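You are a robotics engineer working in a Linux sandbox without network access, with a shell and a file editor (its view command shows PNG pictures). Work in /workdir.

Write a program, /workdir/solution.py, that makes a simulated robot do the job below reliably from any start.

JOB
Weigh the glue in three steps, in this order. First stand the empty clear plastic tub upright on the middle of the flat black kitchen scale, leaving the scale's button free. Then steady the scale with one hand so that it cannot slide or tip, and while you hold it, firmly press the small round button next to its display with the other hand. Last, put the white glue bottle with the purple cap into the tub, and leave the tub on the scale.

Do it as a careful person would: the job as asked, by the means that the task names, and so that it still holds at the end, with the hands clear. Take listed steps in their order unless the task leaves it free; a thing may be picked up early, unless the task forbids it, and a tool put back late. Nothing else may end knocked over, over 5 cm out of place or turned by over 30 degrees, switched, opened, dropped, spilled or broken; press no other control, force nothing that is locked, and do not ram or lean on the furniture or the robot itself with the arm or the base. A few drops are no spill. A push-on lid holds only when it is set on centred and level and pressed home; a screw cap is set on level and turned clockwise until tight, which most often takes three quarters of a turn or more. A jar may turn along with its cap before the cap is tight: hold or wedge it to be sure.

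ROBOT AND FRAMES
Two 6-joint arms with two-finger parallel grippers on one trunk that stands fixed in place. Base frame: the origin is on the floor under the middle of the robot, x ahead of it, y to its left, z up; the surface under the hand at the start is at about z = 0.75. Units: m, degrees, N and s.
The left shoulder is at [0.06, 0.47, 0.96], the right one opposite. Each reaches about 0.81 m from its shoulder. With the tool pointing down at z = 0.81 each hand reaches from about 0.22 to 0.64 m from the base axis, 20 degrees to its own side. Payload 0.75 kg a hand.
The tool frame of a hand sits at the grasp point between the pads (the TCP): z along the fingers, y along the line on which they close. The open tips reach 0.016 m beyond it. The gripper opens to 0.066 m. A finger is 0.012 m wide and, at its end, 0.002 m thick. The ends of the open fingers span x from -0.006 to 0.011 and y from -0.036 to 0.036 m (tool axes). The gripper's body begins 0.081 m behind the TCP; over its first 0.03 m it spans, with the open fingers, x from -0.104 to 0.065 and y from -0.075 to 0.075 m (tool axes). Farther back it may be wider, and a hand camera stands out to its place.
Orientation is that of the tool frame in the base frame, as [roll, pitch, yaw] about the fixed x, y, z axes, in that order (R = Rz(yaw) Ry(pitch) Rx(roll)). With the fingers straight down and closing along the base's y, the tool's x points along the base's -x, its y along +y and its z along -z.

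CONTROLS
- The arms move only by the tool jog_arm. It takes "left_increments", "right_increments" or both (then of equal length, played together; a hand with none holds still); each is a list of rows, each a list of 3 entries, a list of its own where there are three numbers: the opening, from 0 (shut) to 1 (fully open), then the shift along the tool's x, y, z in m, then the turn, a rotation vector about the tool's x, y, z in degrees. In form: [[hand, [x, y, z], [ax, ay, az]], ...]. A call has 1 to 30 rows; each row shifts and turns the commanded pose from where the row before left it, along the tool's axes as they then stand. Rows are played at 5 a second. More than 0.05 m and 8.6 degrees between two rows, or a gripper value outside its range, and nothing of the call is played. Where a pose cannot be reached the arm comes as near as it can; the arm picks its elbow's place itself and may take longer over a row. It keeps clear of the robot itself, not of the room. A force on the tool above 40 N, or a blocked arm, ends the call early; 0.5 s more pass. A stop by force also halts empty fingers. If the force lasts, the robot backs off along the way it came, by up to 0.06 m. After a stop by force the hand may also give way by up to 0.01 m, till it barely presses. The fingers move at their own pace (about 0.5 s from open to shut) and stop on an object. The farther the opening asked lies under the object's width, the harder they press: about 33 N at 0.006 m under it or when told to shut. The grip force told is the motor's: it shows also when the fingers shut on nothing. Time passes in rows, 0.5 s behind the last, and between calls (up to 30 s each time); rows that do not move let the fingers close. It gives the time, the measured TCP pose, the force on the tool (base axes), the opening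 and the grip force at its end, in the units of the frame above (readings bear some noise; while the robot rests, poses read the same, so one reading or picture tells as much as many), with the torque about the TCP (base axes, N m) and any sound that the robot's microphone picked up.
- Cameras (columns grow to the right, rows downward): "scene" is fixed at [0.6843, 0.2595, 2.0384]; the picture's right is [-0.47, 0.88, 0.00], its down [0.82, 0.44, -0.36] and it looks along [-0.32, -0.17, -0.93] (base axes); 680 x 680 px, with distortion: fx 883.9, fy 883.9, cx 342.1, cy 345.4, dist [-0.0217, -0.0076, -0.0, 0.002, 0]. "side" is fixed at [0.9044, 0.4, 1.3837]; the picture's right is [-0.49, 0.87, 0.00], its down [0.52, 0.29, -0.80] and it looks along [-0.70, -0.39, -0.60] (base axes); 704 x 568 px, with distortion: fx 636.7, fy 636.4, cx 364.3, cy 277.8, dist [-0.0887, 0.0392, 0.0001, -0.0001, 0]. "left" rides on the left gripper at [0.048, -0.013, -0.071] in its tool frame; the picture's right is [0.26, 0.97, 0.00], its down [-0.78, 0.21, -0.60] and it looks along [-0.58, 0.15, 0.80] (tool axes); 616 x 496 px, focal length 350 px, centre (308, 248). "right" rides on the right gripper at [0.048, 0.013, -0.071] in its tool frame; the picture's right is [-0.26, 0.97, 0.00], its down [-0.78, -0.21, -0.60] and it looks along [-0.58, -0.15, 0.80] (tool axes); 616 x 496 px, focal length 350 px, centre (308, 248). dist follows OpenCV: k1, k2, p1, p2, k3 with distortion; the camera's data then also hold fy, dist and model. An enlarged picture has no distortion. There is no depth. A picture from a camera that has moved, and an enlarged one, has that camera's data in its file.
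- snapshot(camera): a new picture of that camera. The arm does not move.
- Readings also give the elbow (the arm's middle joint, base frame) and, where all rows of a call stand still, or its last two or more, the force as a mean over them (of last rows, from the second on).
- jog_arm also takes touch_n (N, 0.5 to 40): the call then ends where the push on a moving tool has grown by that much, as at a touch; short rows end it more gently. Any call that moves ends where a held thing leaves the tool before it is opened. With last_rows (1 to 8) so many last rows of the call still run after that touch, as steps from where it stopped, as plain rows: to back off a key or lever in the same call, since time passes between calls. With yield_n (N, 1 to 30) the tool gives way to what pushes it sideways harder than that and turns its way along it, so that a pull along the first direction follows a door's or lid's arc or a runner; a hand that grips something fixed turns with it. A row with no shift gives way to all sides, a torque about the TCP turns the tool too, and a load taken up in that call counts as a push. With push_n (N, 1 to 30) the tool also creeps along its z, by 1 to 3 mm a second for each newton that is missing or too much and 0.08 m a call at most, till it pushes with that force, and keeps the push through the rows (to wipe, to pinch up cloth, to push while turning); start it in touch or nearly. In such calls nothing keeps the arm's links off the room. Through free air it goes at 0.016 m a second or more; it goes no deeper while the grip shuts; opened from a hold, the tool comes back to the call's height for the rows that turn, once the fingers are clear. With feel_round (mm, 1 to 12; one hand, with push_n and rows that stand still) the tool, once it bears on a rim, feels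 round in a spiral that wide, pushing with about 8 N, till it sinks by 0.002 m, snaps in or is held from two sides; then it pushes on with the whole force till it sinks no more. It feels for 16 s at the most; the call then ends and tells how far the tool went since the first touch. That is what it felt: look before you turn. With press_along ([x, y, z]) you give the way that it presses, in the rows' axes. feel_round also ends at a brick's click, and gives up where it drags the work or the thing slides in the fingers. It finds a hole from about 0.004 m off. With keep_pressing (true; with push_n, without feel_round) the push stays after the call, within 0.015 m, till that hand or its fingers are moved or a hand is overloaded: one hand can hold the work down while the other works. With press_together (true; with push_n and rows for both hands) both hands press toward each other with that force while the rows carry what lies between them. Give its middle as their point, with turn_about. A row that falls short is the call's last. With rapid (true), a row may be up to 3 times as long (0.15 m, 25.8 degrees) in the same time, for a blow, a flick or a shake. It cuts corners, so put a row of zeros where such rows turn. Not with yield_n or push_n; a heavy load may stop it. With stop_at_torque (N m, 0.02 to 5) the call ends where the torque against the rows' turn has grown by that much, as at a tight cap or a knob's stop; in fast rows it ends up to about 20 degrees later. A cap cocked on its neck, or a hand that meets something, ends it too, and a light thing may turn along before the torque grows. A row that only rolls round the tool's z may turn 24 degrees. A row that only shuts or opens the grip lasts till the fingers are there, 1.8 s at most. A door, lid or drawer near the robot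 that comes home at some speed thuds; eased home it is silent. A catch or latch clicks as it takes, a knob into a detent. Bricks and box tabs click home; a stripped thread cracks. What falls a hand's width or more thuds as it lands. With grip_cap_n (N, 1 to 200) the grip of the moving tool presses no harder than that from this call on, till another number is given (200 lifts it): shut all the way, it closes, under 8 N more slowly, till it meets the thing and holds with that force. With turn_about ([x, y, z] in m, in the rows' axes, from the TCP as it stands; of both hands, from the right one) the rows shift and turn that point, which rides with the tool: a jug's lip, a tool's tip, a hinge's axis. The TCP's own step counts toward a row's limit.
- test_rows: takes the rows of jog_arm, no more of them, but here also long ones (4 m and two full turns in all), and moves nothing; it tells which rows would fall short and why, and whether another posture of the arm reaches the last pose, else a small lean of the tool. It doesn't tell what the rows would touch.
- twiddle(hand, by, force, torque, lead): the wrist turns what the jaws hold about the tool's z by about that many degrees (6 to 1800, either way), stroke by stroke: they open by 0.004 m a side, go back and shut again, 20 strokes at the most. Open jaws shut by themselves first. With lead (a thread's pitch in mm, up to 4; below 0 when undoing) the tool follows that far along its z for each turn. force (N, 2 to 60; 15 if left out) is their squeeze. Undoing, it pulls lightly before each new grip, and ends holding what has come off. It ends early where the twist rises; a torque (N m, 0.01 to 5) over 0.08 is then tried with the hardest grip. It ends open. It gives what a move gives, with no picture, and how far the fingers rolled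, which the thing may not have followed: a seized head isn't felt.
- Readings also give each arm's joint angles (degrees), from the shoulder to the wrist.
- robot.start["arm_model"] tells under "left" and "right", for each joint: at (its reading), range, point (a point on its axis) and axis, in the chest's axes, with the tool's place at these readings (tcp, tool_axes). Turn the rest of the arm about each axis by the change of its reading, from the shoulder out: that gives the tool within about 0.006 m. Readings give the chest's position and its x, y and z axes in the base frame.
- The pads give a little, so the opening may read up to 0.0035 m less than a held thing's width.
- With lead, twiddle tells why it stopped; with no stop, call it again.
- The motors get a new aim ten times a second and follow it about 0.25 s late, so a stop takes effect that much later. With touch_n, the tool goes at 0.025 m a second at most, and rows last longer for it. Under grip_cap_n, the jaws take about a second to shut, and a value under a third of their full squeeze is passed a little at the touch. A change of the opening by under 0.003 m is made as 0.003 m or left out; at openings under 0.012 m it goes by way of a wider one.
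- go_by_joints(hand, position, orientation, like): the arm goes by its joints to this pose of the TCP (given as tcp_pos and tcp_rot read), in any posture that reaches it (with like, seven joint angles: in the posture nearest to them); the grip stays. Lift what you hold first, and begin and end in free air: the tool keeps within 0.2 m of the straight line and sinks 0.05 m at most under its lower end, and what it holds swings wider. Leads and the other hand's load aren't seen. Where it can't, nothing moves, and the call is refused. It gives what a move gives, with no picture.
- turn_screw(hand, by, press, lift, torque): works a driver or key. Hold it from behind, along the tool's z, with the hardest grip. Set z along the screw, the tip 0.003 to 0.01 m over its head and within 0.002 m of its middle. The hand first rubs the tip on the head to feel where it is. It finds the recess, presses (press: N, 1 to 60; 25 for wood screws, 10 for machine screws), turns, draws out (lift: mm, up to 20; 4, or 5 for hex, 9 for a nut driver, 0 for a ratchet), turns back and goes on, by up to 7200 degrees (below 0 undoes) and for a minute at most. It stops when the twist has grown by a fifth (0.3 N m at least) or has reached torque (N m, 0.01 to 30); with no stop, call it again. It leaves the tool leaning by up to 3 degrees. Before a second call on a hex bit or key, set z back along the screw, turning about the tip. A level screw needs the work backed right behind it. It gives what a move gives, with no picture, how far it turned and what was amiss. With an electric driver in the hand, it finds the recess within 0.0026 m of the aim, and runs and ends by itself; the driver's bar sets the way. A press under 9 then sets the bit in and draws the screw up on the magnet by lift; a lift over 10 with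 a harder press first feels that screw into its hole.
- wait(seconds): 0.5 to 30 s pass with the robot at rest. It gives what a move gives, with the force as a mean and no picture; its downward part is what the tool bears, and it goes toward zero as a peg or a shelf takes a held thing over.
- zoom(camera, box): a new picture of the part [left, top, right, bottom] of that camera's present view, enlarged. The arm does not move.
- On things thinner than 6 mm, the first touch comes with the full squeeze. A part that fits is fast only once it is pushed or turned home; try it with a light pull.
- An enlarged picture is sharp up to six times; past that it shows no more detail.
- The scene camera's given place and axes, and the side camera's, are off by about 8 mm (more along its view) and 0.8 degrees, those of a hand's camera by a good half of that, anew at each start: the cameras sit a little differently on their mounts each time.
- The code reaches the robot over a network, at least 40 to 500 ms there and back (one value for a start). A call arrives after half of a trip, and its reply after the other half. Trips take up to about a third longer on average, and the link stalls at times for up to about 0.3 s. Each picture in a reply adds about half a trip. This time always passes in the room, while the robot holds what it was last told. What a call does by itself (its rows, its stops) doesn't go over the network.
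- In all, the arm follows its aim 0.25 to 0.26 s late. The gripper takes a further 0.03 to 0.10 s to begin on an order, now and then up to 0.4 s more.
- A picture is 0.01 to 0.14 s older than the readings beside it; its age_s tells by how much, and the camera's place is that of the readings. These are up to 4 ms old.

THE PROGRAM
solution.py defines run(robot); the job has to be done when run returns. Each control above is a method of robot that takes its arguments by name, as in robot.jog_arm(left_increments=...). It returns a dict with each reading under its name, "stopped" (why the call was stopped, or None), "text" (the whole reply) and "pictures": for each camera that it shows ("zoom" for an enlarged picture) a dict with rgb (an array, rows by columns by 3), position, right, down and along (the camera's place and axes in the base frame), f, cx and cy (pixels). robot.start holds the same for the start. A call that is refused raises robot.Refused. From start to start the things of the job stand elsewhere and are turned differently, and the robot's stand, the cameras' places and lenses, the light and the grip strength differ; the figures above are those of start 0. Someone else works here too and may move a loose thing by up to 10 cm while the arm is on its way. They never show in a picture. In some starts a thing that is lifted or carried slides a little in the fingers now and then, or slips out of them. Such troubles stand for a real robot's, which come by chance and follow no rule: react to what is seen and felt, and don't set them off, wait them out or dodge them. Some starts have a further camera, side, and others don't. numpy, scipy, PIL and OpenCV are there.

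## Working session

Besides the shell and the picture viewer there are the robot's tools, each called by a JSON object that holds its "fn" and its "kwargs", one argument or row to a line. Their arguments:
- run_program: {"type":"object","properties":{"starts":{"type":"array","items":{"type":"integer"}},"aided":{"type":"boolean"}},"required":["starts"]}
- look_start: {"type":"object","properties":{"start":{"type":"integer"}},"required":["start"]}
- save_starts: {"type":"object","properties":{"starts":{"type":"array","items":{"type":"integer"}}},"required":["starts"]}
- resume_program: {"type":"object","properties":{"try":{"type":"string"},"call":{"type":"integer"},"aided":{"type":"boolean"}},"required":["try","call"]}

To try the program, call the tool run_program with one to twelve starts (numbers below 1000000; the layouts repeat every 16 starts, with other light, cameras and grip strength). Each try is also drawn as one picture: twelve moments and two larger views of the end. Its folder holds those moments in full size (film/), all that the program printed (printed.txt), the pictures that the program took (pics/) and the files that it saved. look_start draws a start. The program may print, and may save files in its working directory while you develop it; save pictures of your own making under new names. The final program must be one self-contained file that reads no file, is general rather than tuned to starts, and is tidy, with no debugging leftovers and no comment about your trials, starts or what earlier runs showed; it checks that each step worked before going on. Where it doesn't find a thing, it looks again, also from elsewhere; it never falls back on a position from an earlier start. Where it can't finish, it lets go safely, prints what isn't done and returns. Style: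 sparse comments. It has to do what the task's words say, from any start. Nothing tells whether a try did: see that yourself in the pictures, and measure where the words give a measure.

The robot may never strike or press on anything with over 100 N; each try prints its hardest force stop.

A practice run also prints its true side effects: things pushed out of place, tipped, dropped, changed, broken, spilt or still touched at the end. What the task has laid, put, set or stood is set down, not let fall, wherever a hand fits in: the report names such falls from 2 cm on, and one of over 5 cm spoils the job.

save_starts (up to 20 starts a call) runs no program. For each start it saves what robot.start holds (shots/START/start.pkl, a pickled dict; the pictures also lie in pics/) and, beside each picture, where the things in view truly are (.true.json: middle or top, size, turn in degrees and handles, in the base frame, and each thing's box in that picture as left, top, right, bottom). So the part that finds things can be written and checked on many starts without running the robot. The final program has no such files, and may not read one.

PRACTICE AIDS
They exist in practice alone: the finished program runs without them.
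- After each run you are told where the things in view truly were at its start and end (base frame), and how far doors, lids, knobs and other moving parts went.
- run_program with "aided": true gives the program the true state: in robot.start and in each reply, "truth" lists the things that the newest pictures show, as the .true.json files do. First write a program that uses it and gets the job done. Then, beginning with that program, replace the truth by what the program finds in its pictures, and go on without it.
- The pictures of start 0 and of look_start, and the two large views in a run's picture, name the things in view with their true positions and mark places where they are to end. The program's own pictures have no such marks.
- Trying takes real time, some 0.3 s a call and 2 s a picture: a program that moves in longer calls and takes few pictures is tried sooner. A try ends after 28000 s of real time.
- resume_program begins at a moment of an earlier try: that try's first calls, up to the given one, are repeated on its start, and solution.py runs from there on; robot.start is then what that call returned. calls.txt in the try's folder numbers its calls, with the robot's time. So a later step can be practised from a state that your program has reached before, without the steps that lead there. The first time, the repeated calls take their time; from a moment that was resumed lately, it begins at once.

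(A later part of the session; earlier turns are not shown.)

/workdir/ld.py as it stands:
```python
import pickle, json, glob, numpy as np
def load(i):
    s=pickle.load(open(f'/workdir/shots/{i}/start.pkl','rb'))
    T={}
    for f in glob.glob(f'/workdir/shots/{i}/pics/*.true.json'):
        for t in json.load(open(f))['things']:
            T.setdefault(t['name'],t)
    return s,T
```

```bash
cd /workdir; cat src/g_plan.py src/h_job.py
```

```text
# ---------------------------------------------------------------- choosing poses

FURNITURE = [PLATFORM, Block([0.2, -1.0, 0.7], [1.0, 1.0, TABLE - 0.005])]
AWKWARD = 60.0


def effort(hand, poses, opening, obstacles, room=0.03):
    """How awkward these tool poses are, by the arm's strain and its nearness to obstacles."""
    total = 0.0
    for pose in poses:
        elbow, wrist, strain = posture(hand, pose)
        if strain > 1:
            total += 100 * strain
            continue
        nearest = min(gap(pose.at(hand_skin(round(opening, 2))), FURNITURE + obstacles),
                      gap(np.linspace(wrist, elbow, 8), obstacles) - 0.04)
        total += 2 * strain ** 2 + 6 * strain ** 8 + (max(room - nearest, 0) / 0.008) ** 3
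    return total


def unseen(hand, tool, opening, points, blocks=()):
    """The share of the points that the hand's camera would miss from this pose."""
    camera = tool @ nominal_mount(hand)
    x, y, z = camera.inv().at(points).T
    missed = (abs(x) > 0.82 * z) | (abs(y) > 0.66 * z)
    rays = points + unit(camera.p - points) * np.linspace(0.01, 1, 24)[:, None, None] * z[:, None]
    for block in [*blocks, *(finger.placed(tool) for finger in finger_blocks(opening))]:
        missed |= (block.gaps(rays) < 0).any(0)
    return missed.mean()


def vantage(hand, points, obstacles, screens=()):
    """A tool pose from which the hand's camera has a good view of the points."""
    target, options = points.mean(0), []
    outward = azimuth(target - SHOULDER[hand])
    for swing, slope, distance in itertools.product(range(-60, 61, 20), (38, 50, 62, 74), (0.3, 0.35, 0.4)):
        axes = hand_axes(outward + swing - 12 * SIDE[hand], 68 - slope)
        eye = target + distance * (np.sin(np.radians(slope)) * UP - np.cos(np.radians(slope)) * heading(outward + swing))
        tool = Pose(eye - axes @ nominal_mount(hand).p, axes)
        cost = effort(hand, [tool], FULL, obstacles, 0.05) + 15 * unseen(hand, tool, FULL, points, screens)
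        options.append((cost + (swing / 60) ** 2 + ((slope - 50) / 25) ** 2 + 8 * distance, tool))
    return min(options, key=lambda option: option[0])[1]


def backed(tool, distance):
    return tool.moved(-distance * tool.R[:, 2])


def detour(arm, goal, obstacles):
    """The easiest way to the goal: straight, or over the things on the table."""
    def raised(tool, height, pull):
        rise = max(height - tool.p[2], 0)
        inward = heading(azimuth(SHOULDER[arm.hand] - tool.p))
        return tool.moved(rise * UP + pull * inward * min(np.linalg.norm(SHOULDER[arm.hand] - tool.p) / 0.5, 1) ** 4)

    def cost(way):
        poses = arm.route(way, 0.03)
        return effort(arm.hand, poses, arm.opening, obstacles, 0.04) + 0.3 * len(poses)

    levels = list(itertools.product((0.9, 0.97, 1.04), (0.0, 0.05, 0.1)))
    ways = [[goal]] + [[raised(arm.pose, *level), raised(goal, *level), goal] for level in levels]
    return min(ways, key=cost)


def tub_grips():
    """Pinches on the middle of each wall, tipped a little so that the tub hangs level."""
    for (inward, distance), along, forward in itertools.product(
            [(0, 0.09), (90, 0.06), (180, 0.09), (270, 0.06)], (1, -1), range(-30, 31, 10)):
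        axes = turn(np.cross(heading(inward), UP) * 7) @ hand_axes(inward - 90 * along, forward)
        yield Pose(UP * 0.056 - distance * heading(inward), axes), (forward / 25) ** 2 + 25 * (distance - 0.06)


def bottle_grips():
    for facing, forward in itertools.product(range(0, 360, 15), (15, 30, 45)):
        yield Pose(UP * 0.139, hand_axes(facing, forward)), ((forward - 25) / 20) ** 2


def tip_on(point, axes):
    """The tool pose that puts the lowest part of the shut fingertips on this point."""
    lowest = TIP + [np.clip(-0.02 * axes[2, 0], -0.004, 0.004), 0, 0]
    return Pose(point - axes @ lowest, axes)


def press_poses(scale, obstacles):
    """The holding hand and its pose, then the pressing hand and its pose."""
    def ranked(hand, spot):
        options = []
        for facing, forward, leftward in itertools.product(range(0, 360, 20), range(-30, 31, 10), range(-30, 31, 10)):
            lean = np.hypot(forward, leftward)
            tool = tip_on(scale.at(spot), hand_axes(facing, forward, leftward))
            if lean < 37 and posture(hand, tool)[2] < 1 and unseen(hand, backed(tool, 0.03), 0, scale.at(DISPLAY)) < 0.3:
                cost = effort(hand, [tool, backed(tool, 0.06)], 0, obstacles, 0.02)
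                options.append((cost + effort(hand, [tool.moved(-0.02 * UP)], 0, [], 0.008) + (lean / 30) ** 2, tool))
        return sorted(options, key=lambda option: option[0])[:50]

    holder, presser = ("left", "right") if scale.at(HOLD)[1] > scale.at(BUTTON)[1] else ("right", "left")
    best, presses = (AWKWARD, None, None), ranked(presser, BUTTON)
    for hold_cost, hold in ranked(holder, HOLD):
        blocks = hand_blocks(holder, hold, 0)
        for press_cost, press in presses:
            if hold_cost + press_cost < best[0]:
                cost = hold_cost + press_cost + (max(0.05 - gap(press.at(hand_skin(0)), blocks), 0) / 0.015) ** 3
                best = min(best, (cost, hold, press), key=lambda option: option[0])
    note('press plan', best[0])  # DEV
    if best[1] is None:
        raise Trouble("there is no room for both hands at the scale")
    return holder, best[1], presser, best[2]


# ---------------------------------------------------------------- the job

SURE = 0.62
WORK_AREA, WORK_SPAN = np.array([0.42, 0.0, TABLE]), np.array([0.24, 0.56])


class Load:
    """How a thing is taken, and where it is to stand in its base's frame."""

    def __init__(self, thing, base, grips, opening, seats, clearance):
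        self.thing, self.base, self.grips, self.opening = thing, base, list(grips), opening
        self.seats, self.clearance = seats, clearance


TUB_LOAD = Load(TUB, SCALE, tub_grips(), 0.8, [standing(*PAN, yaw) for yaw in (0, 180)], 0.022)
BOTTLE_LOAD = Load(BOTTLE, TUB, bottle_grips(), 1.0, [standing(0, 0, 0.003, yaw) for yaw in range(0, 360, 15)], 0.09)


class Job:
    def __init__(self, robot):
        self.rig = Rig(robot)
        self.arms = self.rig.arms
        self.places = {}
        self.oriented = self.tared = False

    # ---- seeing

    def view(self, camera, thing, points=None):
        view = self.rig.view(camera, points)
        self.mask(view, thing)
        return view

    def mask(self, view, thing):
        for cover in THINGS[THINGS.index(thing) + 1:]:
            if cover in self.places:
                view.hide(self.places[cover].at(cover.points), 3)

    def look(self, camera, thing, guess, span=0.03, **freedom):
        """Find a thing near a guessed pose, in a new picture."""
        view = self.view(camera, thing, guess.at(thing.points) + np.sign(guess.at(thing.points) - guess.at(thing.middle)) * span)
        sighting = thing.match(view, guess, **freedom)
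        if sighting.found < 0.8:
            sighting = best_of([sighting, thing.search(view, guess.p, span, **freedom)])
        report(self, camera, thing, sighting, view, guess, freedom)  # DEV
        return sighting

    def support(self, thing, point):
        """The height of what a thing would stand on at this point."""
        for base, top in ((TUB, 0.003), (SCALE, SCALE_TOP)):
            place = self.places.get(base)
            if THINGS.index(base) < THINGS.index(thing) and place:
                if base.blocks(place)[0].gaps(np.r_[point[:2], place.at(base.middle)[2]]) < 0:
                    return place.p[2] + top
        return TABLE

    def scan(self, camera, things):
        """Search a camera's whole picture for the things, and check each in an enlarged one."""
        view = self.rig.view(camera)
        found = []
        for thing in things:
            sighting = thing.fit(view, self.places[thing]) if thing in self.places else best_of([])
            if sighting.merit < 0.75:
                sighting = best_of([sighting, thing.search(view, WORK_AREA, WORK_SPAN, rise=0.015)])
            if sighting.merit > 0.35:
                found.append((thing, self.places.get(thing)))
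                self.places[thing] = sighting.pose
        missing = [thing for thing in things if thing not in dict(found)]
        for thing, before in found:
            rough = self.places.pop(thing)
            middle, level = rough.at(thing.middle), self.support(thing, rough.p)
            foot = view.on_plane(view.project(middle), level + thing.middle[2])
            sighting = self.look(camera, thing, standing(*foot[:2], level, rough.yaw), rise=0.005)
            if sighting.merit > SURE:
                self.places[thing] = sighting.pose
            else:
                missing.append(thing)
                if before:
                    self.places[thing] = before
        return [thing for thing in THINGS if thing in missing]

    def survey(self):
        """Find all three things, with the fixed cameras or else from the hands."""
        missing = THINGS
        for camera in self.rig.fixed:
            missing = missing and self.scan(camera, missing)
        for hand, y in (("right", -0.25), ("left", 0.25), ("right", 0.0), ("left", 0.0), ("right", -0.45), ("left", 0.45)):
            if missing:
                arm = self.arms[hand]
                self.travel(arm, vantage(hand, rounded(0.25, 0.25, 0.1, 0.8, (0.4, y), 2), self.obstacles(arm)))
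                missing = self.scan(hand, missing)
                self.travel(arm, arm.rest)
        if missing:
            raise Trouble(f"the {missing[0].name} is not to be seen")

    def get_bearings(self):
        """Bring all cameras and both arms into one frame, by what each makes of the scale."""
        reference = self.places[SCALE]
        for arm in self.arms.values():
            self.travel(arm, vantage(arm.hand, reference.at(SCALE_RIM[::4]), self.obstacles(arm)))
        seen = []
        for hand, arm in self.arms.items():
            view = self.view(hand, SCALE, reference.at(SCALE.points * 1.5))
            view.play = 3.0
            sighting = SCALE.search(view, reference.p, 0.05)
            report(self, hand, SCALE, sighting, view, reference, {})  # DEV
            twist = standing(0, 0, 0, reference.yaw).R @ sighting.pose.R.T
            if sighting.merit < SURE or np.linalg.norm(rotvec(twist)) > 10:
                raise Trouble(f"the {hand} hand does not see the scale")
            seen.append((arm, twist, view.pivot + twist @ (sighting.pose.p - view.pivot)))
        self.withdraw()
        agreed = np.r_[np.mean([point - arm.offset for arm, _, point in seen], 0)[:2], TABLE]
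        fixed = {camera: self.look(camera, SCALE, reference, 0.05, rise=0.015) for camera in self.rig.fixed}
        fixed = {camera: sighting.pose for camera, sighting in fixed.items() if sighting.merit > SURE}
        if "scene" in fixed and (np.linalg.norm((fixed["scene"].p - reference.p)[:2]) > 0.012):
            raise Trouble("the scale was moved")
        for arm, twist, point in seen:
            arm.bias, arm.offset = twist @ arm.bias, arm.offset + agreed - point
            note('bearings', arm.hand, rotvec(arm.bias), arm.offset)  # DEV
        for camera, pose in fixed.items():
            self.rig.fixed[camera] = standing(*agreed, reference.yaw) @ standing(*pose.p, pose.yaw).inv() @ self.rig.fixed[camera]
        self.places = {thing: pose.moved(agreed - reference.p) for thing, pose in self.places.items()}
        self.oriented = True

    # ---- moving

    def obstacles(self, arm, but=None):
        things = [block for thing, pose in self.places.items() if thing is not but for block in thing.blocks(pose)]
        return things + self.rig.other(arm).blocks()

    def travel(self, arm, goal, within=0.03):
        arm.go(*detour(arm, goal, self.obstacles(arm)), within=within)

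    def withdraw(self):
        """Let go of whatever is held, low over what lies beneath it, and bring both arms to rest."""
        for arm in sorted(self.arms.values(), key=lambda a: -a.pose.p[2]):
            if arm.holds:
                arm.feel_to(arm.pose.moved(UP * (TABLE + 0.03 - arm.pose.p[2])), 6)
                arm.set_grip(0.8)
            for _ in range(3):
                try:
                    if arm.pose.p[2] < 0.96:
                        arm.go(backed(arm.pose, 0.06), step=0.02)
                    if np.linalg.norm(arm.pose.p - arm.rest.p) > 0.05:
                        self.travel(arm, arm.rest)
                    arm.set_grip(1.0)
                    break
                except Trouble as trouble:
                    print(trouble)

    # ---- picking and placing

    def plan(self, load):
        """The easiest hand, grip and seat for a load."""
        place, base = self.places[load.thing], self.places[load.base]
        best = (AWKWARD, None, None, None)
        for hand, arm in self.arms.items():
            obstacles, opening = self.obstacles(arm, but=load.thing), load.opening * FULL
            for grip, cost in load.grips:
                cost += effort(hand, [place @ grip, backed(place @ grip, 0.1)], opening, obstacles)
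                for seat in load.seats if cost < best[0] else ():
                    goal = base @ seat @ grip
                    total = cost + effort(hand, [goal, goal.moved(UP * load.clearance)], opening, obstacles)
                    best = min(best, (total, arm, grip, seat), key=lambda option: option[0])
        if best[1] is None:
            raise Trouble(f"the {load.thing.name} is out of reach")
        note('plan', best[0], best[1].hand, best[2].p, hand_angles((place @ best[2]).R), hand_angles((base @ best[3] @ best[2]).R))  # DEV
        return best[1:]

    def check_place(self, arm, thing, span, leeway, **freedom):
        sighting = self.look(arm.hand, thing, self.places[thing], span, **freedom)
        shift = np.linalg.norm(sighting.pose.at(thing.middle) - self.places[thing].at(thing.middle))
        if sighting.found < 0.55 or sighting.seen < 0.1 or shift > leeway:
            raise Trouble(f"the {thing.name} is not where it was")
        before = self.places[thing]
        if thing is not SCALE and abs(wrap((before.inv() @ sighting.pose).yaw)) > 90:
            sighting.pose = sighting.pose @ standing(0, 0, 0, 180)
        self.places[thing] = sighting.pose

    def pick(self, arm, load, grip):
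        thing = load.thing
        arm.set_grip(load.opening)
        self.travel(arm, backed(self.places[thing] @ grip, 0.1), 0.01)
        self.check_place(arm, thing, 0.04, 0.035)
        arm.go(backed(self.places[thing] @ grip, 0.05), step=0.02, within=0.005)
        self.check_place(arm, thing, 0.02, 0.015)
        if arm.feel_to(self.places[thing] @ grip, 10, 0.012) > 0.008:
            raise Trouble(f"something is in the way at the {thing.name}")
        self.check_place(arm, thing, 0.02, 0.015)
        arm.go(self.places[thing] @ grip, step=0.01, within=0.004)
        held = arm.pose.inv() @ self.places[thing]
        arm.set_grip(0.0)
        if not arm.holds:
            raise Trouble(f"the fingers missed the {thing.name}")
        return held

    def carry(self, arm, thing, held, *goals, within=0.006):
        arm.go(*(goal @ held.inv() for goal in goals), step=0.025, within=within, pivot=held.p)
        self.places[thing] = arm.pose @ held
        if not arm.holds:
            raise Trouble(f"the {thing.name} slipped out")

    def watch(self, arm, load, held):
        """See from the other hand where the base stands, and how the load hangs over it."""
        thing, base, hand = load.thing, load.base, self.rig.other(arm).hand
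        view = self.rig.view(hand, np.vstack([self.places[t].at(t.points * 1.25) for t in (thing, base)]))
        clear = view.clear.copy()
        self.mask(view, base)
        sighting = base.match(view, standing(*self.places[base].p, self.places[base].yaw))
        report(self, hand, base, sighting, view, self.places[base], {})  # DEV
        if sighting.merit < SURE:
            raise Trouble(f"the {base.name} is not where it was")
        level = rotvec(standing(0, 0, 0, sighting.pose.yaw).R @ sighting.pose.R.T)
        self.places[base] = sighting.pose.turned(level, view.pivot)
        view.pose, view.clear, view.play = view.pose.turned(level, view.pivot), clear, 0.01
        sighting = thing.match(view, self.places[thing], tip=4, spin=4)
        report(self, hand, thing, sighting, view, self.places[thing], dict(tip=4, spin=4))  # DEV
        if sighting.merit > SURE:
            self.places[thing], held = sighting.pose, arm.pose.inv() @ sighting.pose
        return held

    def set_down(self, arm, load, held, goal):
        arm.feel_to((goal @ held.inv()).moved(-0.012 * UP), 5, 0.004)
        self.places[load.thing] = arm.pose @ held
        note('set down, height', self.places[load.thing].p[2] - goal.p[2])  # DEV
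        if self.places[load.thing].p[2] > goal.p[2] + 0.015:
            raise Trouble(f"the {load.thing.name} does not go down")
        arm.set_grip(load.opening)
        arm.go(backed(arm.pose, 0.06), step=0.02)

    def transfer(self, load):
        thing, base = load.thing, load.base
        arm, grip, seat = self.plan(load)
        watcher, origin, goal = self.rig.other(arm), self.places[thing], self.places[base] @ seat
        screens = [block for lift in (0, load.clearance) for block in hand_blocks(arm.hand, (goal @ grip).moved(UP * lift), 0.01)]
        points = np.vstack([goal.at(thing.points[::9]), self.places[base].at(base.points[::9])])
        self.travel(watcher, vantage(watcher.hand, points, self.obstacles(watcher) + screens, screens))
        held = self.pick(arm, load, grip)
        origin, level = self.places[thing], goal.p[2] + load.clearance
        lifted = origin.moved(UP * max(level - origin.p[2], 0.02))
        self.carry(arm, thing, held, lifted, within=0.008)
        self.look(arm.hand, thing, self.places[thing], tip=4)  # DEV
        over = goal.moved(UP * load.clearance)
        halfway = glide(arm.hand, arm.pose, over @ held.inv(), 0.01, 2, held.p)
        halfway = halfway[len(halfway) // 2] @ held
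        self.carry(arm, thing, held, halfway.moved([np.clip(halfway.p[0], 0.32, 0.37) - halfway.p[0], 0, 0]), over)
        for height in (load.clearance, 0.015):
            held = self.watch(arm, load, held)
            self.carry(arm, thing, held, (self.places[base] @ seat).moved(UP * height), within=0.004)
        held = self.watch(arm, load, held)
        self.set_down(arm, load, held, self.places[base] @ seat)

    # ---- the button

    def bear_on(self, arm, spot, axes, force):
        arm.set_grip(0.0)
        self.travel(arm, backed(tip_on(self.places[SCALE].at(spot), axes), 0.06), 0.008)
        self.check_place(arm, SCALE, 0.03, 0.02)
        arm.go(tip_on(self.places[SCALE].at(spot + 0.02 * UP), axes), step=0.015, within=0.003)
        self.check_place(arm, SCALE, 0.02, 0.012)
        arm.go(tip_on(self.places[SCALE].at(spot + 0.007 * UP), axes), step=0.008, within=0.002)
        arm.bear_down(force)
        miss = arm.pose.p - tip_on(self.places[SCALE].at(spot), axes).p
        note('bear', arm.hand, miss)  # DEV
        if abs(miss[2]) > 0.01:
            raise Trouble(f"the {arm.hand} hand does not bear on the scale")

    def tare(self):
        obstacles = [block for thing in (TUB, BOTTLE) for block in thing.blocks(self.places[thing])]
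        holder, hold, presser, press = press_poses(self.places[SCALE], obstacles)
        holder, presser = self.arms[holder], self.arms[presser]
        self.bear_on(holder, HOLD, hold.R, 12)
        self.bear_on(presser, BUTTON, press.R, 14)
        self.tared = "click" in self.rig.readings["text"]
        for arm in (presser, holder):
            arm.go(backed(arm.pose, 0.06), step=0.02)

    # ---- the order of things

    def tub_stands(self):
        tub = self.places[SCALE].inv() @ self.places[TUB]
        note('tub on scale', tub.p, tub.yaw)  # DEV
        return np.linalg.norm((tub.p - PAN)[:2]) < (0.025 if self.tared else 0.015) and abs(wrap(tub.yaw, 180)) < 12

    def bottle_stands(self):
        bottle = self.places[TUB].inv() @ self.places[BOTTLE]
        note('bottle in tub', bottle.p, bottle.lean)  # DEV
        return (abs(bottle.p[:2]) < [0.07, 0.04]).all() and bottle.lean < 10

    def next_step(self):
        self.survey()
        if not self.oriented:
            return self.get_bearings
        if not self.tub_stands():
            self.tared = False
            return lambda: self.transfer(TUB_LOAD)
        if not self.tared:
            return self.tare
        if not self.bottle_stands():
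            return lambda: self.transfer(BOTTLE_LOAD)
        return None

    def work(self):
        first = {hand: (self.rig.readings["pictures"][hand], arm.opening) for hand, arm in self.arms.items()}
        for hand, arm in self.arms.items():
            arm.go(arm.rest)
            picture = self.rig.robot.snapshot(camera=hand)["pictures"][hand]
            arm.mount, quality = calibrate_mount(hand, [first[hand], (picture, arm.opening)])
            note('mount', arm.mount.p, quality)  # DEV
        for _ in range(12):
            try:
                step = self.next_step()
                if step is None:
                    return True
                step()
            except Trouble as trouble:
                print(f"Starting the step again: {trouble}.")
                note('TROUBLE', trouble)  # DEV
            self.withdraw()
        return False


def run(robot):
    robot = Spy(robot)  # DEV
    print("Done." if Job(robot).work() else "Not done.")
```

```bash
cd /workdir; cat lib.py mont.py; ls runs; ls runs/010_start4; grep -v '^  #\|  miss' runs/010_start4/trace.txt | cut -c1-220
```

```text
import glob, pickle, time
def note(*a): print(*[np.round(x,4) if isinstance(x,(np.ndarray,float)) else x for x in a])
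for _f in sorted(glob.glob('/workdir/src/[a-z]_*.py')): exec(compile(open(_f).read(),_f,'exec'))
from ld import load
from mont import mont
NAMES={'scale':'kitchen scale','tub':'scrap tub','bottle':'glue bottle'}
def truepose(T,k):
    if isinstance(T,list): T={t['name']:t for t in T}
    t=T.get(NAMES[k])
    if t is None: return None
    return standing(*t['centre'][:2],t['foot_top_z'][0],t['yaw'])
def bgr(v,g=0.7): return np.clip(255*(v.rgb/255.)**g,0,255).astype(np.uint8)[...,::-1].copy()
def draw(im,v,pose,edges,c=(0,255,0),nrm=False):
    uv,n=trace(v,pose,edges)
    for q,m,s in zip(uv,n,v.sees(uv)):
        if abs(q).max()>5000: continue
        cv2.circle(im,tuple(int(round(a*16)) for a in q),12,c if s else (255,0,0),-1,cv2.LINE_AA,4)
        if nrm: cv2.line(im,tuple(int(a) for a in q),tuple(int(a) for a in q+5*m),(0,0,255))
def picfile(path):
    import json
    p=json.load(open(path+'.json')); p['rgb']=cv2.imread(path+'.png')[...,::-1].copy(); return p
np.set_printoptions(suppress=True,linewidth=200)
import sys, cv2, numpy as np
def mont(ims,out,cols=3,w=640,gain=1.0,labels=None):
    r=[]
    h=max(int(w*i.shape[0]/i.shape[1]) for i in ims)
    for k,i in enumerate(ims):
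        hh=int(w*i.shape[0]/i.shape[1])
        j=cv2.resize(i,(w,hh),interpolation=cv2.INTER_AREA if w<i.shape[1] else cv2.INTER_CUBIC)
        if gain!=1: j=np.clip(255*(j/255.)**(1/gain),0,255).astype(np.uint8)
        j=np.vstack([j,np.zeros((h-hh,w,3),np.uint8)])
        if labels: cv2.putText(j,str(labels[k]),(4,16),0,0.5,(0,255,255),1)
        r.append(j)
    while len(r)%cols: r.append(np.zeros_like(r[0]))
    cv2.imwrite(out,np.vstack([np.hstack(r[k:k+cols]) for k in range(0,len(r),cols)]))
if __name__=='__main__':
    out,cols,w,gain=sys.argv[1],int(sys.argv[2]),int(sys.argv[3]),float(sys.argv[4])
    fs=sys.argv[5:]
    mont([cv2.imread(f) for f in fs],out,cols,w,gain,['/'.join(f.split('/')[-3::2]) for f in fs])
002_start0
003_start0
003_start1
003_start3
003_start8
005_start0
006_start5
007_start0
008_start13
009_start1
010_start2
010_start3
010_start4
010_start5
010_start6
010_start7
calls.txt
film
film.png
fit_006_scene_ale.jpg
fit_007_scene_tub.jpg
fit_008_scene_tle.jpg
fit_011_left_ale.jpg
fit_012_right_ale.jpg
fit_017_scene_ale.jpg
fit_018_side_ale.jpg
fit_020_scene_ale.jpg
fit_021_scene_tub.jpg
fit_022_scene_tle.jpg
fit_026_left_tub.jpg
fit_028_left_tub.jpg
fit_031_left_tub.jpg
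fit_035_left_tub.jpg
fit_039_right_ale.jpg
fit_039_right_tub.jpg
fit_041_right_ale.jpg
fit_041_right_tub.jpg
fit_044_right_ale.jpg
fit_044_right_tub.jpg
fit_055_scene_ale.jpg
fit_056_scene_tub.jpg
fit_057_scene_tle.jpg
fit_061_left_ale.jpg
fit_065_left_ale.jpg
fit_073_right_ale.jpg
fit_075_right_ale.jpg
fit_087_scene_ale.jpg
fit_088_scene_tub.jpg
fit_089_scene_tle.jpg
fit_093_right_tle.jpg
fit_095_right_tle.jpg
fit_098_right_tle.jpg
fit_103_right_tle.jpg
fit_105_left_tle.jpg
fit_105_left_tub.jpg
fit_108_left_tle.jpg
fit_108_left_tub.jpg
fit_112_left_tle.jpg
fit_112_left_tub.jpg
fit_122_scene_ale.jpg
fit_123_scene_tub.jpg
fit_124_scene_tle.jpg
pics
printed.txt
replies.pkl
solution.py
trace.txt
views.pkl
mount [0.0487, -0.0118, -0.0728] 0.9482
mount [0.0446, 0.0127, -0.0729] 0.9691
    see scene scale [0.468, 0.054, 0.753] yaw -90 lean 0.0 found 0.79 seen 1.00 err [-9, 2, -6] yaw -1 truetilt 0
    see scene tub [0.408, 0.276, 0.79] yaw 112 lean 0.0 found 0.98 seen 1.00 err [-7, 6, 5] yaw -0 truetilt 0
    see scene glue bottle [0.523, -0.199, 0.84] yaw 48 lean 0.0 found 0.70 seen 1.00 err [-8, 4, 3] yaw 4 truetilt 0
    see left scale [0.484, 0.048, 0.765] yaw -91 lean 1.9 found 0.88 seen 0.92 err [7, -4, 6] yaw -2 truetilt 0
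    see right scale [0.482, 0.052, 0.766] yaw -90 lean 0.8 found 0.87 seen 0.91 err [5, 0, 7] yaw -1 truetilt 0
    see scene scale [0.468, 0.054, 0.752] yaw -90 lean 0.0 found 0.79 seen 1.00 err [-9, 2, -7] yaw -1 truetilt 0
    see side scale [0.48, 0.057, 0.766] yaw -89 lean 0.0 found 0.95 seen 1.00 err [3, 5, 7] yaw -0 truetilt 0
bearings left [0.3407, 1.8806, 0.8053] [-0.0002, 0.0006, -0.0042]
bearings right [-0.761, 0.2627, 0.5057] [0.0002, -0.0006, -0.0052]
    see scene scale [0.48, 0.051, 0.76] yaw -90 lean 0.0 found 0.78 seen 1.00 err [3, -1, 1] yaw -1 truetilt 0
    see scene tub [0.42, 0.273, 0.797] yaw 112 lean 0.0 found 0.97 seen 1.00 err [5, 3, 12] yaw -0 truetilt 0
    see scene glue bottle [0.535, -0.204, 0.844] yaw 46 lean 0.0 found 0.68 seen 1.00 err [4, -1, 7] yaw 2 truetilt 0
tub on scale [-0.2228, -0.0587, 0.0112] -158.6472
plan 1.076 left [0.0, 0.06, 0.056] [-68.9, 9.9, 7.0] [-90.3, 9.9, 7.0]
    see left tub [0.413, 0.264, 0.781] yaw 111 lean 0.7 found 0.91 seen 0.64 err [-2, -6, -4] yaw -1 truetilt 0
    see left tub [0.413, 0.266, 0.781] yaw 111 lean 0.9 found 0.92 seen 0.46 err [-2, -4, -4] yaw -1 truetilt 0
    see left tub [0.41, 0.272, 0.783] yaw 111 lean 1.2 found 0.86 seen 0.42 err [-5, 2, -2] yaw -1 truetilt 0
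    see left tub [0.402, 0.283, 0.826] yaw 111 lean 1.9 found 1.00 seen 0.10 err [-11, 12, 1] yaw -1 truetilt 2
    see right scale [0.479, 0.052, 0.761] yaw -90 lean 0.3 found 0.89 seen 0.75 err [2, 0, 2] yaw -1 truetilt 0
    see right tub [0.5, 0.048, 0.82] yaw 91 lean 4.6 found 0.85 seen 0.73 err [1, 0, -1] yaw 0 truetilt 4
    see right scale [0.479, 0.055, 0.757] yaw -90 lean 1.5 found 0.89 seen 0.75 err [2, 3, -2] yaw -1 truetilt 0
    see right tub [0.499, 0.049, 0.826] yaw 90 lean 1.8 found 0.87 seen 0.77 err [4, -1, -2] yaw 0 truetilt 1
    see right scale [0.479, 0.055, 0.757] yaw -90 lean 1.4 found 0.89 seen 0.74 err [2, 3, -2] yaw -1 truetilt 0
    see right tub [0.503, 0.051, 0.814] yaw 90 lean 0.7 found 0.78 seen 0.75 err [5, -2, -3] yaw 0 truetilt 1
set down, height 0.0005
    see scene scale [0.48, 0.051, 0.76] yaw -90 lean 0.0 found 0.77 seen 0.87 err [3, -1, 1] yaw -1 truetilt 0
    see scene tub [0.504, 0.055, 0.814] yaw 90 lean 0.0 found 0.92 seen 1.00 err [5, 3, 11] yaw -1 truetilt 0
    see scene glue bottle [0.535, -0.204, 0.844] yaw 46 lean 0.0 found 0.68 seen 1.00 err [4, -1, 7] yaw 2 truetilt 0
tub on scale [-0.0047, 0.0235, 0.0289] -179.9698
press plan 2.1206
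    see left scale [0.474, 0.047, 0.757] yaw -90 lean 1.0 found 0.99 seen 0.42 err [-3, -5, -2] yaw -1 truetilt 0
    see left scale [0.475, 0.047, 0.757] yaw -90 lean 1.1 found 0.99 seen 0.46 err [-2, -5, -2] yaw -1 truetilt 0
bear left [0.0015, -0.0022, 0.0005]
    see right scale [0.482, 0.05, 0.757] yaw -90 lean 0.8 found 0.96 seen 0.62 err [5, -2, -2] yaw -1 truetilt 0
    see right scale [0.482, 0.05, 0.756] yaw -90 lean 0.9 found 0.97 seen 0.59 err [5, -2, -3] yaw -1 truetilt 0
      | heard: click
bear right [0.0041, 0.0044, -0.0028]
    see scene scale [0.48, 0.05, 0.76] yaw -90 lean 0.0 found 0.77 seen 0.87 err [3, -2, 1] yaw -1 truetilt 0
    see scene tub [0.504, 0.055, 0.814] yaw 90 lean 0.0 found 0.92 seen 1.00 err [5, 2, 11] yaw -1 truetilt 0
    see scene glue bottle [0.535, -0.204, 0.844] yaw 46 lean 0.0 found 0.68 seen 1.00 err [4, -1, 7] yaw 2 truetilt 0
tub on scale [-0.0049, 0.0235, 0.0289] -179.918
bottle in tub [-0.2592, -0.0298, -0.0232] 0.0008
plan 5.8108 right [0.0, 0.0, 0.139] [-13.9, 45.0, -0.0] [45.2, 45.0, -0.0]
    see right glue bottle [0.529, -0.206, 0.828] yaw 39 lean 0.8 found 0.81 seen 0.56 err [-2, -3, -9] yaw -5 truetilt 0
    see right glue bottle [0.528, -0.206, 0.829] yaw 42 lean 1.2 found 0.80 seen 0.62 err [-3, -3, -8] yaw -2 truetilt 0
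    see right glue bottle [0.529, -0.206, 0.83] yaw 46 lean 1.5 found 0.79 seen 0.64 err [-2, -3, -7] yaw 2 truetilt 0
    see right glue bottle [0.528, -0.203, 0.961] yaw 43 lean 2.8 found 0.71 seen 0.45 err [-2, -2, -8] yaw -1 truetilt 2
    see left tub [0.504, 0.053, 0.802] yaw 91 lean 1.0 found 0.81 seen 0.86 err [5, 0, -1] yaw 0 truetilt 0
    see left glue bottle [0.505, 0.056, 0.958] yaw 101 lean 2.7 found 0.71 seen 0.56 err [0, 1, -5] yaw -1 truetilt 3
    see left tub [0.504, 0.053, 0.802] yaw 91 lean 0.9 found 0.79 seen 0.86 err [5, 0, -1] yaw 0 truetilt 0
    see left glue bottle [0.502, 0.047, 0.942] yaw 102 lean 0.8 found 0.82 seen 0.57 err [4, -6, -8] yaw -5 truetilt 0
    see left tub [0.504, 0.053, 0.802] yaw 91 lean 0.7 found 0.75 seen 0.90 err [5, 0, -1] yaw 0 truetilt 0
    see left glue bottle [0.497, 0.061, 0.873] yaw 108 lean 2.8 found 0.82 seen 0.55 err [1, 0, -5] yaw -3 truetilt 1
set down, height -0.0014
    see scene scale [0.48, 0.05, 0.76] yaw -90 lean 0.0 found 0.76 seen 0.87 err [3, -2, 1] yaw -1 truetilt 0
    see scene tub [0.504, 0.055, 0.814] yaw 90 lean 0.0 found 0.93 seen 1.00 err [5, 2, 11] yaw -1 truetilt 0
    see scene glue bottle [0.498, 0.055, 0.867] yaw 111 lean 0.0 found 0.79 seen 1.00 err [4, 1, 8] yaw -0 truetilt 0
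tub on scale [-0.0049, 0.0235, 0.029] -179.9384
bottle in tub [-0.0002, 0.0054, -0.0005] 0.0034
```

```bash
cd /workdir; for s in 2 3 5 6 7; do echo == $s; grep -v '^  #\|  miss\|see scene' runs/010_start$s/trace.txt | cut -c1-150 | head -32; done
```

```text
== 2
mount [0.0419, -0.02, -0.0665] 0.9545
mount [0.0435, 0.0097, -0.0676] 0.9655
    see left scale [0.351, -0.006, 0.762] yaw -72 lean 3.3 found 0.81 seen 0.71 err [-3, -10, 3] yaw -0 truetilt 0
    see right scale [0.353, 0.02, 0.774] yaw -74 lean 5.5 found 0.96 seen 0.87 err [-1, 16, 15] yaw -2 truetilt 0
    see side scale [0.342, 0.009, 0.757] yaw -72 lean 0.0 found 0.87 seen 1.00 err [-12, 5, -2] yaw -0 truetilt 0
bearings left [2.4828, -2.2154, 0.5379] [-0.0021, 0.0028, 0.0013]
bearings right [-5.0, -2.1, 2.0] [0.0021, -0.0028, -0.0034]
tub on scale [-0.316, 0.0962, 0.0083] 104.4967
plan 0.3227 left [-0.0, -0.06, 0.056] [32.2, 10.0, 7.0] [-72.3, 9.9, 7.0]
    see left tub [0.341, 0.337, 0.785] yaw 34 lean 0.5 found 0.98 seen 0.53 err [-6, 4, 0] yaw 1 truetilt 0
    see left tub [0.34, 0.336, 0.785] yaw 34 lean 0.8 found 0.95 seen 0.46 err [-7, 3, 0] yaw 1 truetilt 0
    see left tub [0.339, 0.335, 0.787] yaw 34 lean 0.7 found 0.80 seen 0.45 err [-8, 2, 2] yaw 1 truetilt 0
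    see left tub [0.329, 0.326, 0.823] yaw 35 lean 1.2 found 1.00 seen 0.10 err [-16, -7, 6] yaw 1 truetilt 4
    see right scale [0.369, 0.003, 0.763] yaw -72 lean 1.3 found 0.88 seen 0.77 err [15, -1, 4] yaw 0 truetilt 0
    see right tub [0.383, 0.001, 0.816] yaw -72 lean 2.7 found 0.90 seen 0.79 err [8, -2, 6] yaw -0 truetilt 3
    see right scale [0.369, 0.003, 0.763] yaw -72 lean 1.3 found 0.91 seen 0.77 err [15, -1, 4] yaw 0 truetilt 0
    see right tub [0.381, 0.009, 0.83] yaw -72 lean 0.2 found 0.93 seen 0.75 err [8, -3, 6] yaw 0 truetilt 1
    see right scale [0.369, 0.003, 0.763] yaw -72 lean 1.3 found 0.91 seen 0.77 err [15, -1, 4] yaw 0 truetilt 0
    see right tub [0.38, 0.009, 0.824] yaw -72 lean 0.3 found 0.94 seen 0.77 err [8, -3, 6] yaw 0 truetilt 1
set down, height 0.0009
tub on scale [-0.0055, 0.0189, 0.0254] -0.4826
press plan 6.8822
    see left scale [0.351, 0.014, 0.762] yaw -71 lean 1.3 found 0.90 seen 0.57 err [-3, 10, 3] yaw 1 truetilt 0
    see left scale [0.352, 0.013, 0.763] yaw -71 lean 1.9 found 0.98 seen 0.39 err [-2, 9, 4] yaw 1 truetilt 0
bear left [0.004, -0.0113, 0.0008]
    see right scale [0.375, -0.009, 0.757] yaw -74 lean 2.4 found 0.93 seen 0.59 err [21, -13, -2] yaw -2 truetilt 0
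TROUBLE the scale is not where it was
tub on scale [-0.0054, 0.019, 0.0251] -0.4831
press plan 6.6403
    see left scale [0.351, 0.014, 0.761] yaw -71 lean 1.3 found 0.90 seen 0.56 err [-3, 10, 2] yaw 1 truetilt 0
    see left scale [0.352, 0.013, 0.762] yaw -70 lean 1.8 found 0.99 seen 0.43 err [-2, 9, 3] yaw 2 truetilt 0
bear left [0.0025, -0.0113, 0.0009]
== 3
mount [0.0525, -0.0073, -0.0718] 0.9608
mount [0.0485, 0.0158, -0.0746] 0.9438
    see left scale [0.413, -0.002, 0.762] yaw -116 lean 4.2 found 0.95 seen 0.95 err [13, 1, 3] yaw -2 truetilt 0
    see right scale [0.399, -0.011, 0.754] yaw -116 lean 3.0 found 0.95 seen 0.86 err [-1, -8, -5] yaw -2 truetilt 0
    see side scale [0.394, -0.009, 0.749] yaw -114 lean 0.0 found 0.95 seen 1.00 err [-6, -6, -10] yaw 0 truetilt 0
bearings left [-2.8, 3.1, 2.1] [-0.0001, -0.0003, 0.0003]
bearings right [0.0858, -2.9865, 2.113] [0.0001, 0.0003, 0.003]
tub on scale [-0.2705, -0.0837, 0.0042] 163.4566
plan 0.7071 left [0.0, 0.06, 0.056] [48.4, -10.0, -7.0] [65.0, -10.0, -7.0]
    see left tub [0.427, 0.277, 0.777] yaw 48 lean 1.1 found 0.91 seen 0.46 err [-5, 1, -8] yaw -2 truetilt 0
    see left tub [0.428, 0.276, 0.775] yaw 47 lean 1.4 found 0.99 seen 0.29 err [-4, 0, -10] yaw -3 truetilt 0
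    see left tub [0.43, 0.275, 0.775] yaw 47 lean 1.4 found 0.99 seen 0.13 err [-2, -1, -10] yaw -3 truetilt 0
    see left tub [0.43, 0.275, 0.823] yaw 46 lean 1.2 found 0.00 seen 0.00 err [2, 0, -10] yaw -3 truetilt 1
    see right scale [0.404, -0.007, 0.759] yaw -114 lean 0.7 found 0.89 seen 0.28 err [4, -4, 0] yaw -0 truetilt 0
    see right tub [0.42, -0.02, 0.83] yaw 66 lean 1.2 found 0.91 seen 0.79 err [2, -3, 1] yaw -1 truetilt 1
    see right scale [0.404, -0.007, 0.759] yaw -114 lean 0.8 found 0.95 seen 0.29 err [4, -4, 0] yaw -0 truetilt 0
    see right tub [0.42, -0.013, 0.828] yaw 66 lean 0.5 found 0.92 seen 0.79 err [3, -4, 2] yaw 0 truetilt 1
    see right scale [0.404, -0.008, 0.759] yaw -114 lean 0.7 found 0.93 seen 0.34 err [4, -5, 0] yaw -0 truetilt 0
    see right tub [0.418, -0.012, 0.816] yaw 66 lean 0.3 found 0.93 seen 0.80 err [2, -5, 2] yaw -0 truetilt 0
set down, height 0.0006
tub on scale [-0.0043, 0.0186, 0.0259] -179.5444
press plan 2.1875
    see left scale [0.385, -0.01, 0.753] yaw -116 lean 1.1 found 0.88 seen 0.70 err [-15, -7, -6] yaw -2 truetilt 0
TROUBLE the scale is not where it was
tub on scale [-0.0042, 0.0186, 0.0258] -179.5496
press plan 2.1887
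    see left scale [0.385, -0.009, 0.753] yaw -116 lean 1.2 found 0.88 seen 0.69 err [-15, -6, -6] yaw -2 truetilt 0
TROUBLE the scale is not where it was
tub on scale [-0.0043, 0.0186, 0.0259] -179.5407
press plan 2.1863
    see left scale [0.385, -0.009, 0.753] yaw -116 lean 1.3 found 0.89 seen 0.69 err [-15, -6, -6] yaw -2 truetilt 0
TROUBLE the scale is not where it was
== 5
mount [0.0447, -0.0144, -0.0708] 0.9284
mount [0.0424, 0.0127, -0.0633] 0.9648
    see left scale [0.374, 0.009, 0.731] yaw -98 lean 6.0 found 0.94 seen 0.84 err [-26, 9, -28] yaw -8 truetilt 0
TROUBLE the left hand does not see the scale
    see left scale [0.373, 0.009, 0.731] yaw -98 lean 6.0 found 0.95 seen 0.87 err [-27, 9, -28] yaw -8 truetilt 0
TROUBLE the left hand does not see the scale
    see left scale [0.373, 0.009, 0.731] yaw -98 lean 6.0 found 0.94 seen 0.86 err [-27, 9, -28] yaw -8 truetilt 0
TROUBLE the left hand does not see the scale
    see left scale [0.374, 0.009, 0.731] yaw -98 lean 6.0 found 0.95 seen 0.87 err [-26, 9, -28] yaw -8 truetilt 0
TROUBLE the left hand does not see the scale
    see left scale [0.373, 0.009, 0.731] yaw -98 lean 6.1 found 0.95 seen 0.85 err [-27, 9, -28] yaw -8 truetilt 0
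TROUBLE the left hand does not see the scale
    see left scale [0.373, 0.009, 0.731] yaw -98 lean 6.1 found 0.95 seen 0.86 err [-27, 9, -28] yaw -8 truetilt 0
TROUBLE the left hand does not see the scale
    see left scale [0.373, 0.009, 0.731] yaw -98 lean 6.0 found 0.95 seen 0.86 err [-27, 9, -28] yaw -8 truetilt 0
TROUBLE the left hand does not see the scale
    see left scale [0.374, 0.01, 0.731] yaw -98 lean 5.9 found 0.94 seen 0.88 err [-26, 10, -28] yaw -8 truetilt 0
TROUBLE the left hand does not see the scale
    see left scale [0.373, 0.009, 0.731] yaw -98 lean 6.0 found 0.95 seen 0.84 err [-27, 9, -28] yaw -8 truetilt 0
TROUBLE the left hand does not see the scale
    see left scale [0.374, 0.009, 0.731] yaw -98 lean 6.0 found 0.95 seen 0.88 err [-26, 9, -28] yaw -8 truetilt 0
TROUBLE the left hand does not see the scale
    see left scale [0.381, 0.045, 0.747] yaw 77 lean 0.6 found 0.47 seen 0.89 err [-19, 45, -12] yaw -13 truetilt 0
TROUBLE the left hand does not see the scale
    see left scale [0.373, 0.009, 0.731] yaw -98 lean 6.1 found 0.95 seen 0.86 err [-27, 9, -28] yaw -8 truetilt 0
TROUBLE the left hand does not see the scale
== 6
mount [0.0533, -0.0093, -0.0746] 0.9658
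mount [0.0421, 0.0128, -0.0677] 0.922
    see side scale [0.373, 0.014, 0.763] yaw -88 lean 0.0 found 0.89 seen 1.00 err [-21, -2, 4] yaw 1 truetilt 0
    see left scale [0.397, 0.017, 0.761] yaw -88 lean 1.6 found 0.91 seen 0.88 err [3, 1, 2] yaw 1 truetilt 0
    see right scale [0.391, 0.004, 0.752] yaw -88 lean 2.8 found 0.88 seen 0.91 err [-3, -12, -7] yaw 1 truetilt 0
    see side scale [0.374, 0.015, 0.763] yaw -88 lean 0.0 found 0.91 seen 1.00 err [-20, -1, 4] yaw 1 truetilt 0
TROUBLE the scale was moved
    see side scale [0.373, 0.014, 0.763] yaw -88 lean 0.0 found 0.89 seen 1.00 err [-21, -2, 4] yaw 1 truetilt 0
    see left scale [0.397, 0.018, 0.761] yaw -88 lean 1.7 found 0.92 seen 0.87 err [3, 2, 2] yaw 1 truetilt 0
    see right scale [0.39, 0.007, 0.749] yaw -88 lean 2.3 found 0.90 seen 0.91 err [-4, -9, -10] yaw 1 truetilt 0
    see side scale [0.374, 0.015, 0.763] yaw -88 lean 0.0 found 0.91 seen 1.00 err [-20, -1, 4] yaw 1 truetilt 0
TROUBLE the scale was moved
    see side scale [0.373, 0.014, 0.763] yaw -88 lean 0.0 found 0.89 seen 1.00 err [-21, -2, 4] yaw 1 truetilt 0
    see left scale [0.397, 0.018, 0.761] yaw -88 lean 1.7 found 0.91 seen 0.86 err [3, 2, 2] yaw 1 truetilt 0
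    see right scale [0.39, 0.007, 0.749] yaw -88 lean 2.3 found 0.89 seen 0.91 err [-4, -9, -10] yaw 1 truetilt 0
    see side scale [0.374, 0.015, 0.763] yaw -88 lean 0.0 found 0.91 seen 1.00 err [-20, -1, 4] yaw 1 truetilt 0
TROUBLE the scale was moved
    see side scale [0.373, 0.014, 0.763] yaw -88 lean 0.0 found 0.89 seen 1.00 err [-21, -2, 4] yaw 1 truetilt 0
    see left scale [0.397, 0.017, 0.761] yaw -88 lean 1.5 found 0.91 seen 0.87 err [3, 1, 2] yaw 1 truetilt 0
    see right scale [0.39, 0.004, 0.752] yaw -88 lean 2.8 found 0.88 seen 0.90 err [-4, -12, -7] yaw 1 truetilt 0
    see side scale [0.374, 0.015, 0.763] yaw -88 lean 0.0 found 0.91 seen 1.00 err [-20, -1, 4] yaw 1 truetilt 0
TROUBLE the scale was moved
    see side scale [0.373, 0.014, 0.763] yaw -88 lean 0.0 found 0.89 seen 1.00 err [-21, -2, 4] yaw 1 truetilt 0
    see left scale [0.397, 0.017, 0.761] yaw -88 lean 1.5 found 0.91 seen 0.87 err [3, 1, 2] yaw 1 truetilt 0
    see right scale [0.39, 0.007, 0.749] yaw -88 lean 2.3 found 0.89 seen 0.91 err [-4, -9, -10] yaw 1 truetilt 0
    see side scale [0.374, 0.015, 0.763] yaw -88 lean 0.0 found 0.91 seen 1.00 err [-20, -1, 4] yaw 1 truetilt 0
TROUBLE the scale was moved
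    see side scale [0.373, 0.014, 0.763] yaw -88 lean 0.0 found 0.89 seen 1.00 err [-21, -2, 4] yaw 1 truetilt 0
    see left scale [0.397, 0.018, 0.761] yaw -88 lean 1.6 found 0.91 seen 0.87 err [3, 2, 2] yaw 1 truetilt 0
    see right scale [0.39, 0.007, 0.749] yaw -88 lean 2.3 found 0.90 seen 0.91 err [-4, -9, -10] yaw 1 truetilt 0
    see side scale [0.374, 0.015, 0.763] yaw -88 lean 0.0 found 0.91 seen 1.00 err [-20, -1, 4] yaw 1 truetilt 0
TROUBLE the scale was moved
== 7
mount [0.0473, -0.0103, -0.0725] 0.9594
mount [0.0524, 0.0107, -0.0763] 0.9684
    see left scale [0.391, 0.061, 0.764] yaw -101 lean 1.6 found 0.92 seen 0.96 err [1, -11, 5] yaw 2 truetilt 0
    see right scale [0.385, 0.085, 0.766] yaw -100 lean 2.8 found 0.97 seen 0.55 err [-5, 13, 7] yaw 3 truetilt 0
    see side scale [0.382, 0.073, 0.76] yaw -103 lean 0.0 found 0.91 seen 1.00 err [-8, 1, 1] yaw 0 truetilt 0
bearings left [1.5871, 0.362, -1.5516] [0.0007, 0.0075, -0.0023]
bearings right [-2.2, 1.7, -3.4] [-0.0007, -0.0075, -0.0009]
tub on scale [-0.2093, -0.0544, 0.0043] -79.1767
plan 0.0 left [0.0, 0.06, 0.056] [-2.1, -0.0, 7.0] [-102.9, 0.0, 7.0]
    see left tub [0.386, 0.289, 0.781] yaw 178 lean 1.5 found 0.96 seen 0.57 err [2, 2, -4] yaw 0 truetilt 0
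    see left tub [0.384, 0.289, 0.781] yaw 178 lean 1.7 found 0.96 seen 0.46 err [0, 2, -4] yaw -0 truetilt 0
    see left tub [0.382, 0.289, 0.78] yaw 178 lean 1.6 found 0.85 seen 0.42 err [-2, 2, -5] yaw -0 truetilt 0
    see left tub [0.379, 0.287, 0.818] yaw 178 lean 1.5 found 0.92 seen 0.11 err [-3, 2, -5] yaw 0 truetilt 1
    see right scale [0.399, 0.066, 0.758] yaw -104 lean 1.3 found 0.89 seen 0.62 err [9, -6, -1] yaw -1 truetilt 0
    see right tub [0.409, 0.061, 0.829] yaw 76 lean 2.5 found 0.87 seen 0.78 err [3, -5, 1] yaw -1 truetilt 3
    see right scale [0.399, 0.066, 0.758] yaw -104 lean 1.2 found 0.96 seen 0.64 err [9, -6, -1] yaw -1 truetilt 0
    see right tub [0.412, 0.064, 0.821] yaw 76 lean 1.0 found 0.89 seen 0.78 err [4, -6, 1] yaw -1 truetilt 1
    see right scale [0.399, 0.066, 0.758] yaw -104 lean 1.2 found 0.94 seen 0.65 err [9, -6, -1] yaw -1 truetilt 0
    see right tub [0.413, 0.063, 0.819] yaw 76 lean 0.5 found 0.87 seen 0.78 err [4, -6, 2] yaw -1 truetilt 1
set down, height 0.0079
tub on scale [-0.0051, 0.0149, 0.0236] 179.8712
press plan 5.2992
    see left scale [0.395, 0.086, 0.75] yaw -102 lean 2.7 found 0.93 seen 0.68 err [5, 14, -9] yaw 1 truetilt 0
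    see left scale [0.394, 0.086, 0.75] yaw -102 lean 3.2 found 0.91 seen 0.67 err [4, 14, -9] yaw 1 truetilt 0
bear left [0.0018, -0.0034, -0.0007]
    see right scale [0.382, 0.07, 0.757] yaw -102 lean 2.4 found 0.90 seen 0.61 err [-8, -2, -2] yaw 1 truetilt 0
TROUBLE the scale is not where it was
tub on scale [-0.0052, 0.015, 0.0238] 179.8999
press plan 5.3349
    see left scale [0.395, 0.086, 0.75] yaw -102 lean 2.6 found 0.93 seen 0.68 err [5, 14, -9] yaw 1 truetilt 0
    see left scale [0.393, 0.086, 0.75] yaw -102 lean 3.2 found 0.92 seen 0.67 err [3, 14, -9] yaw 1 truetilt 0
bear left [0.0044, -0.0067, -0.0005]
```

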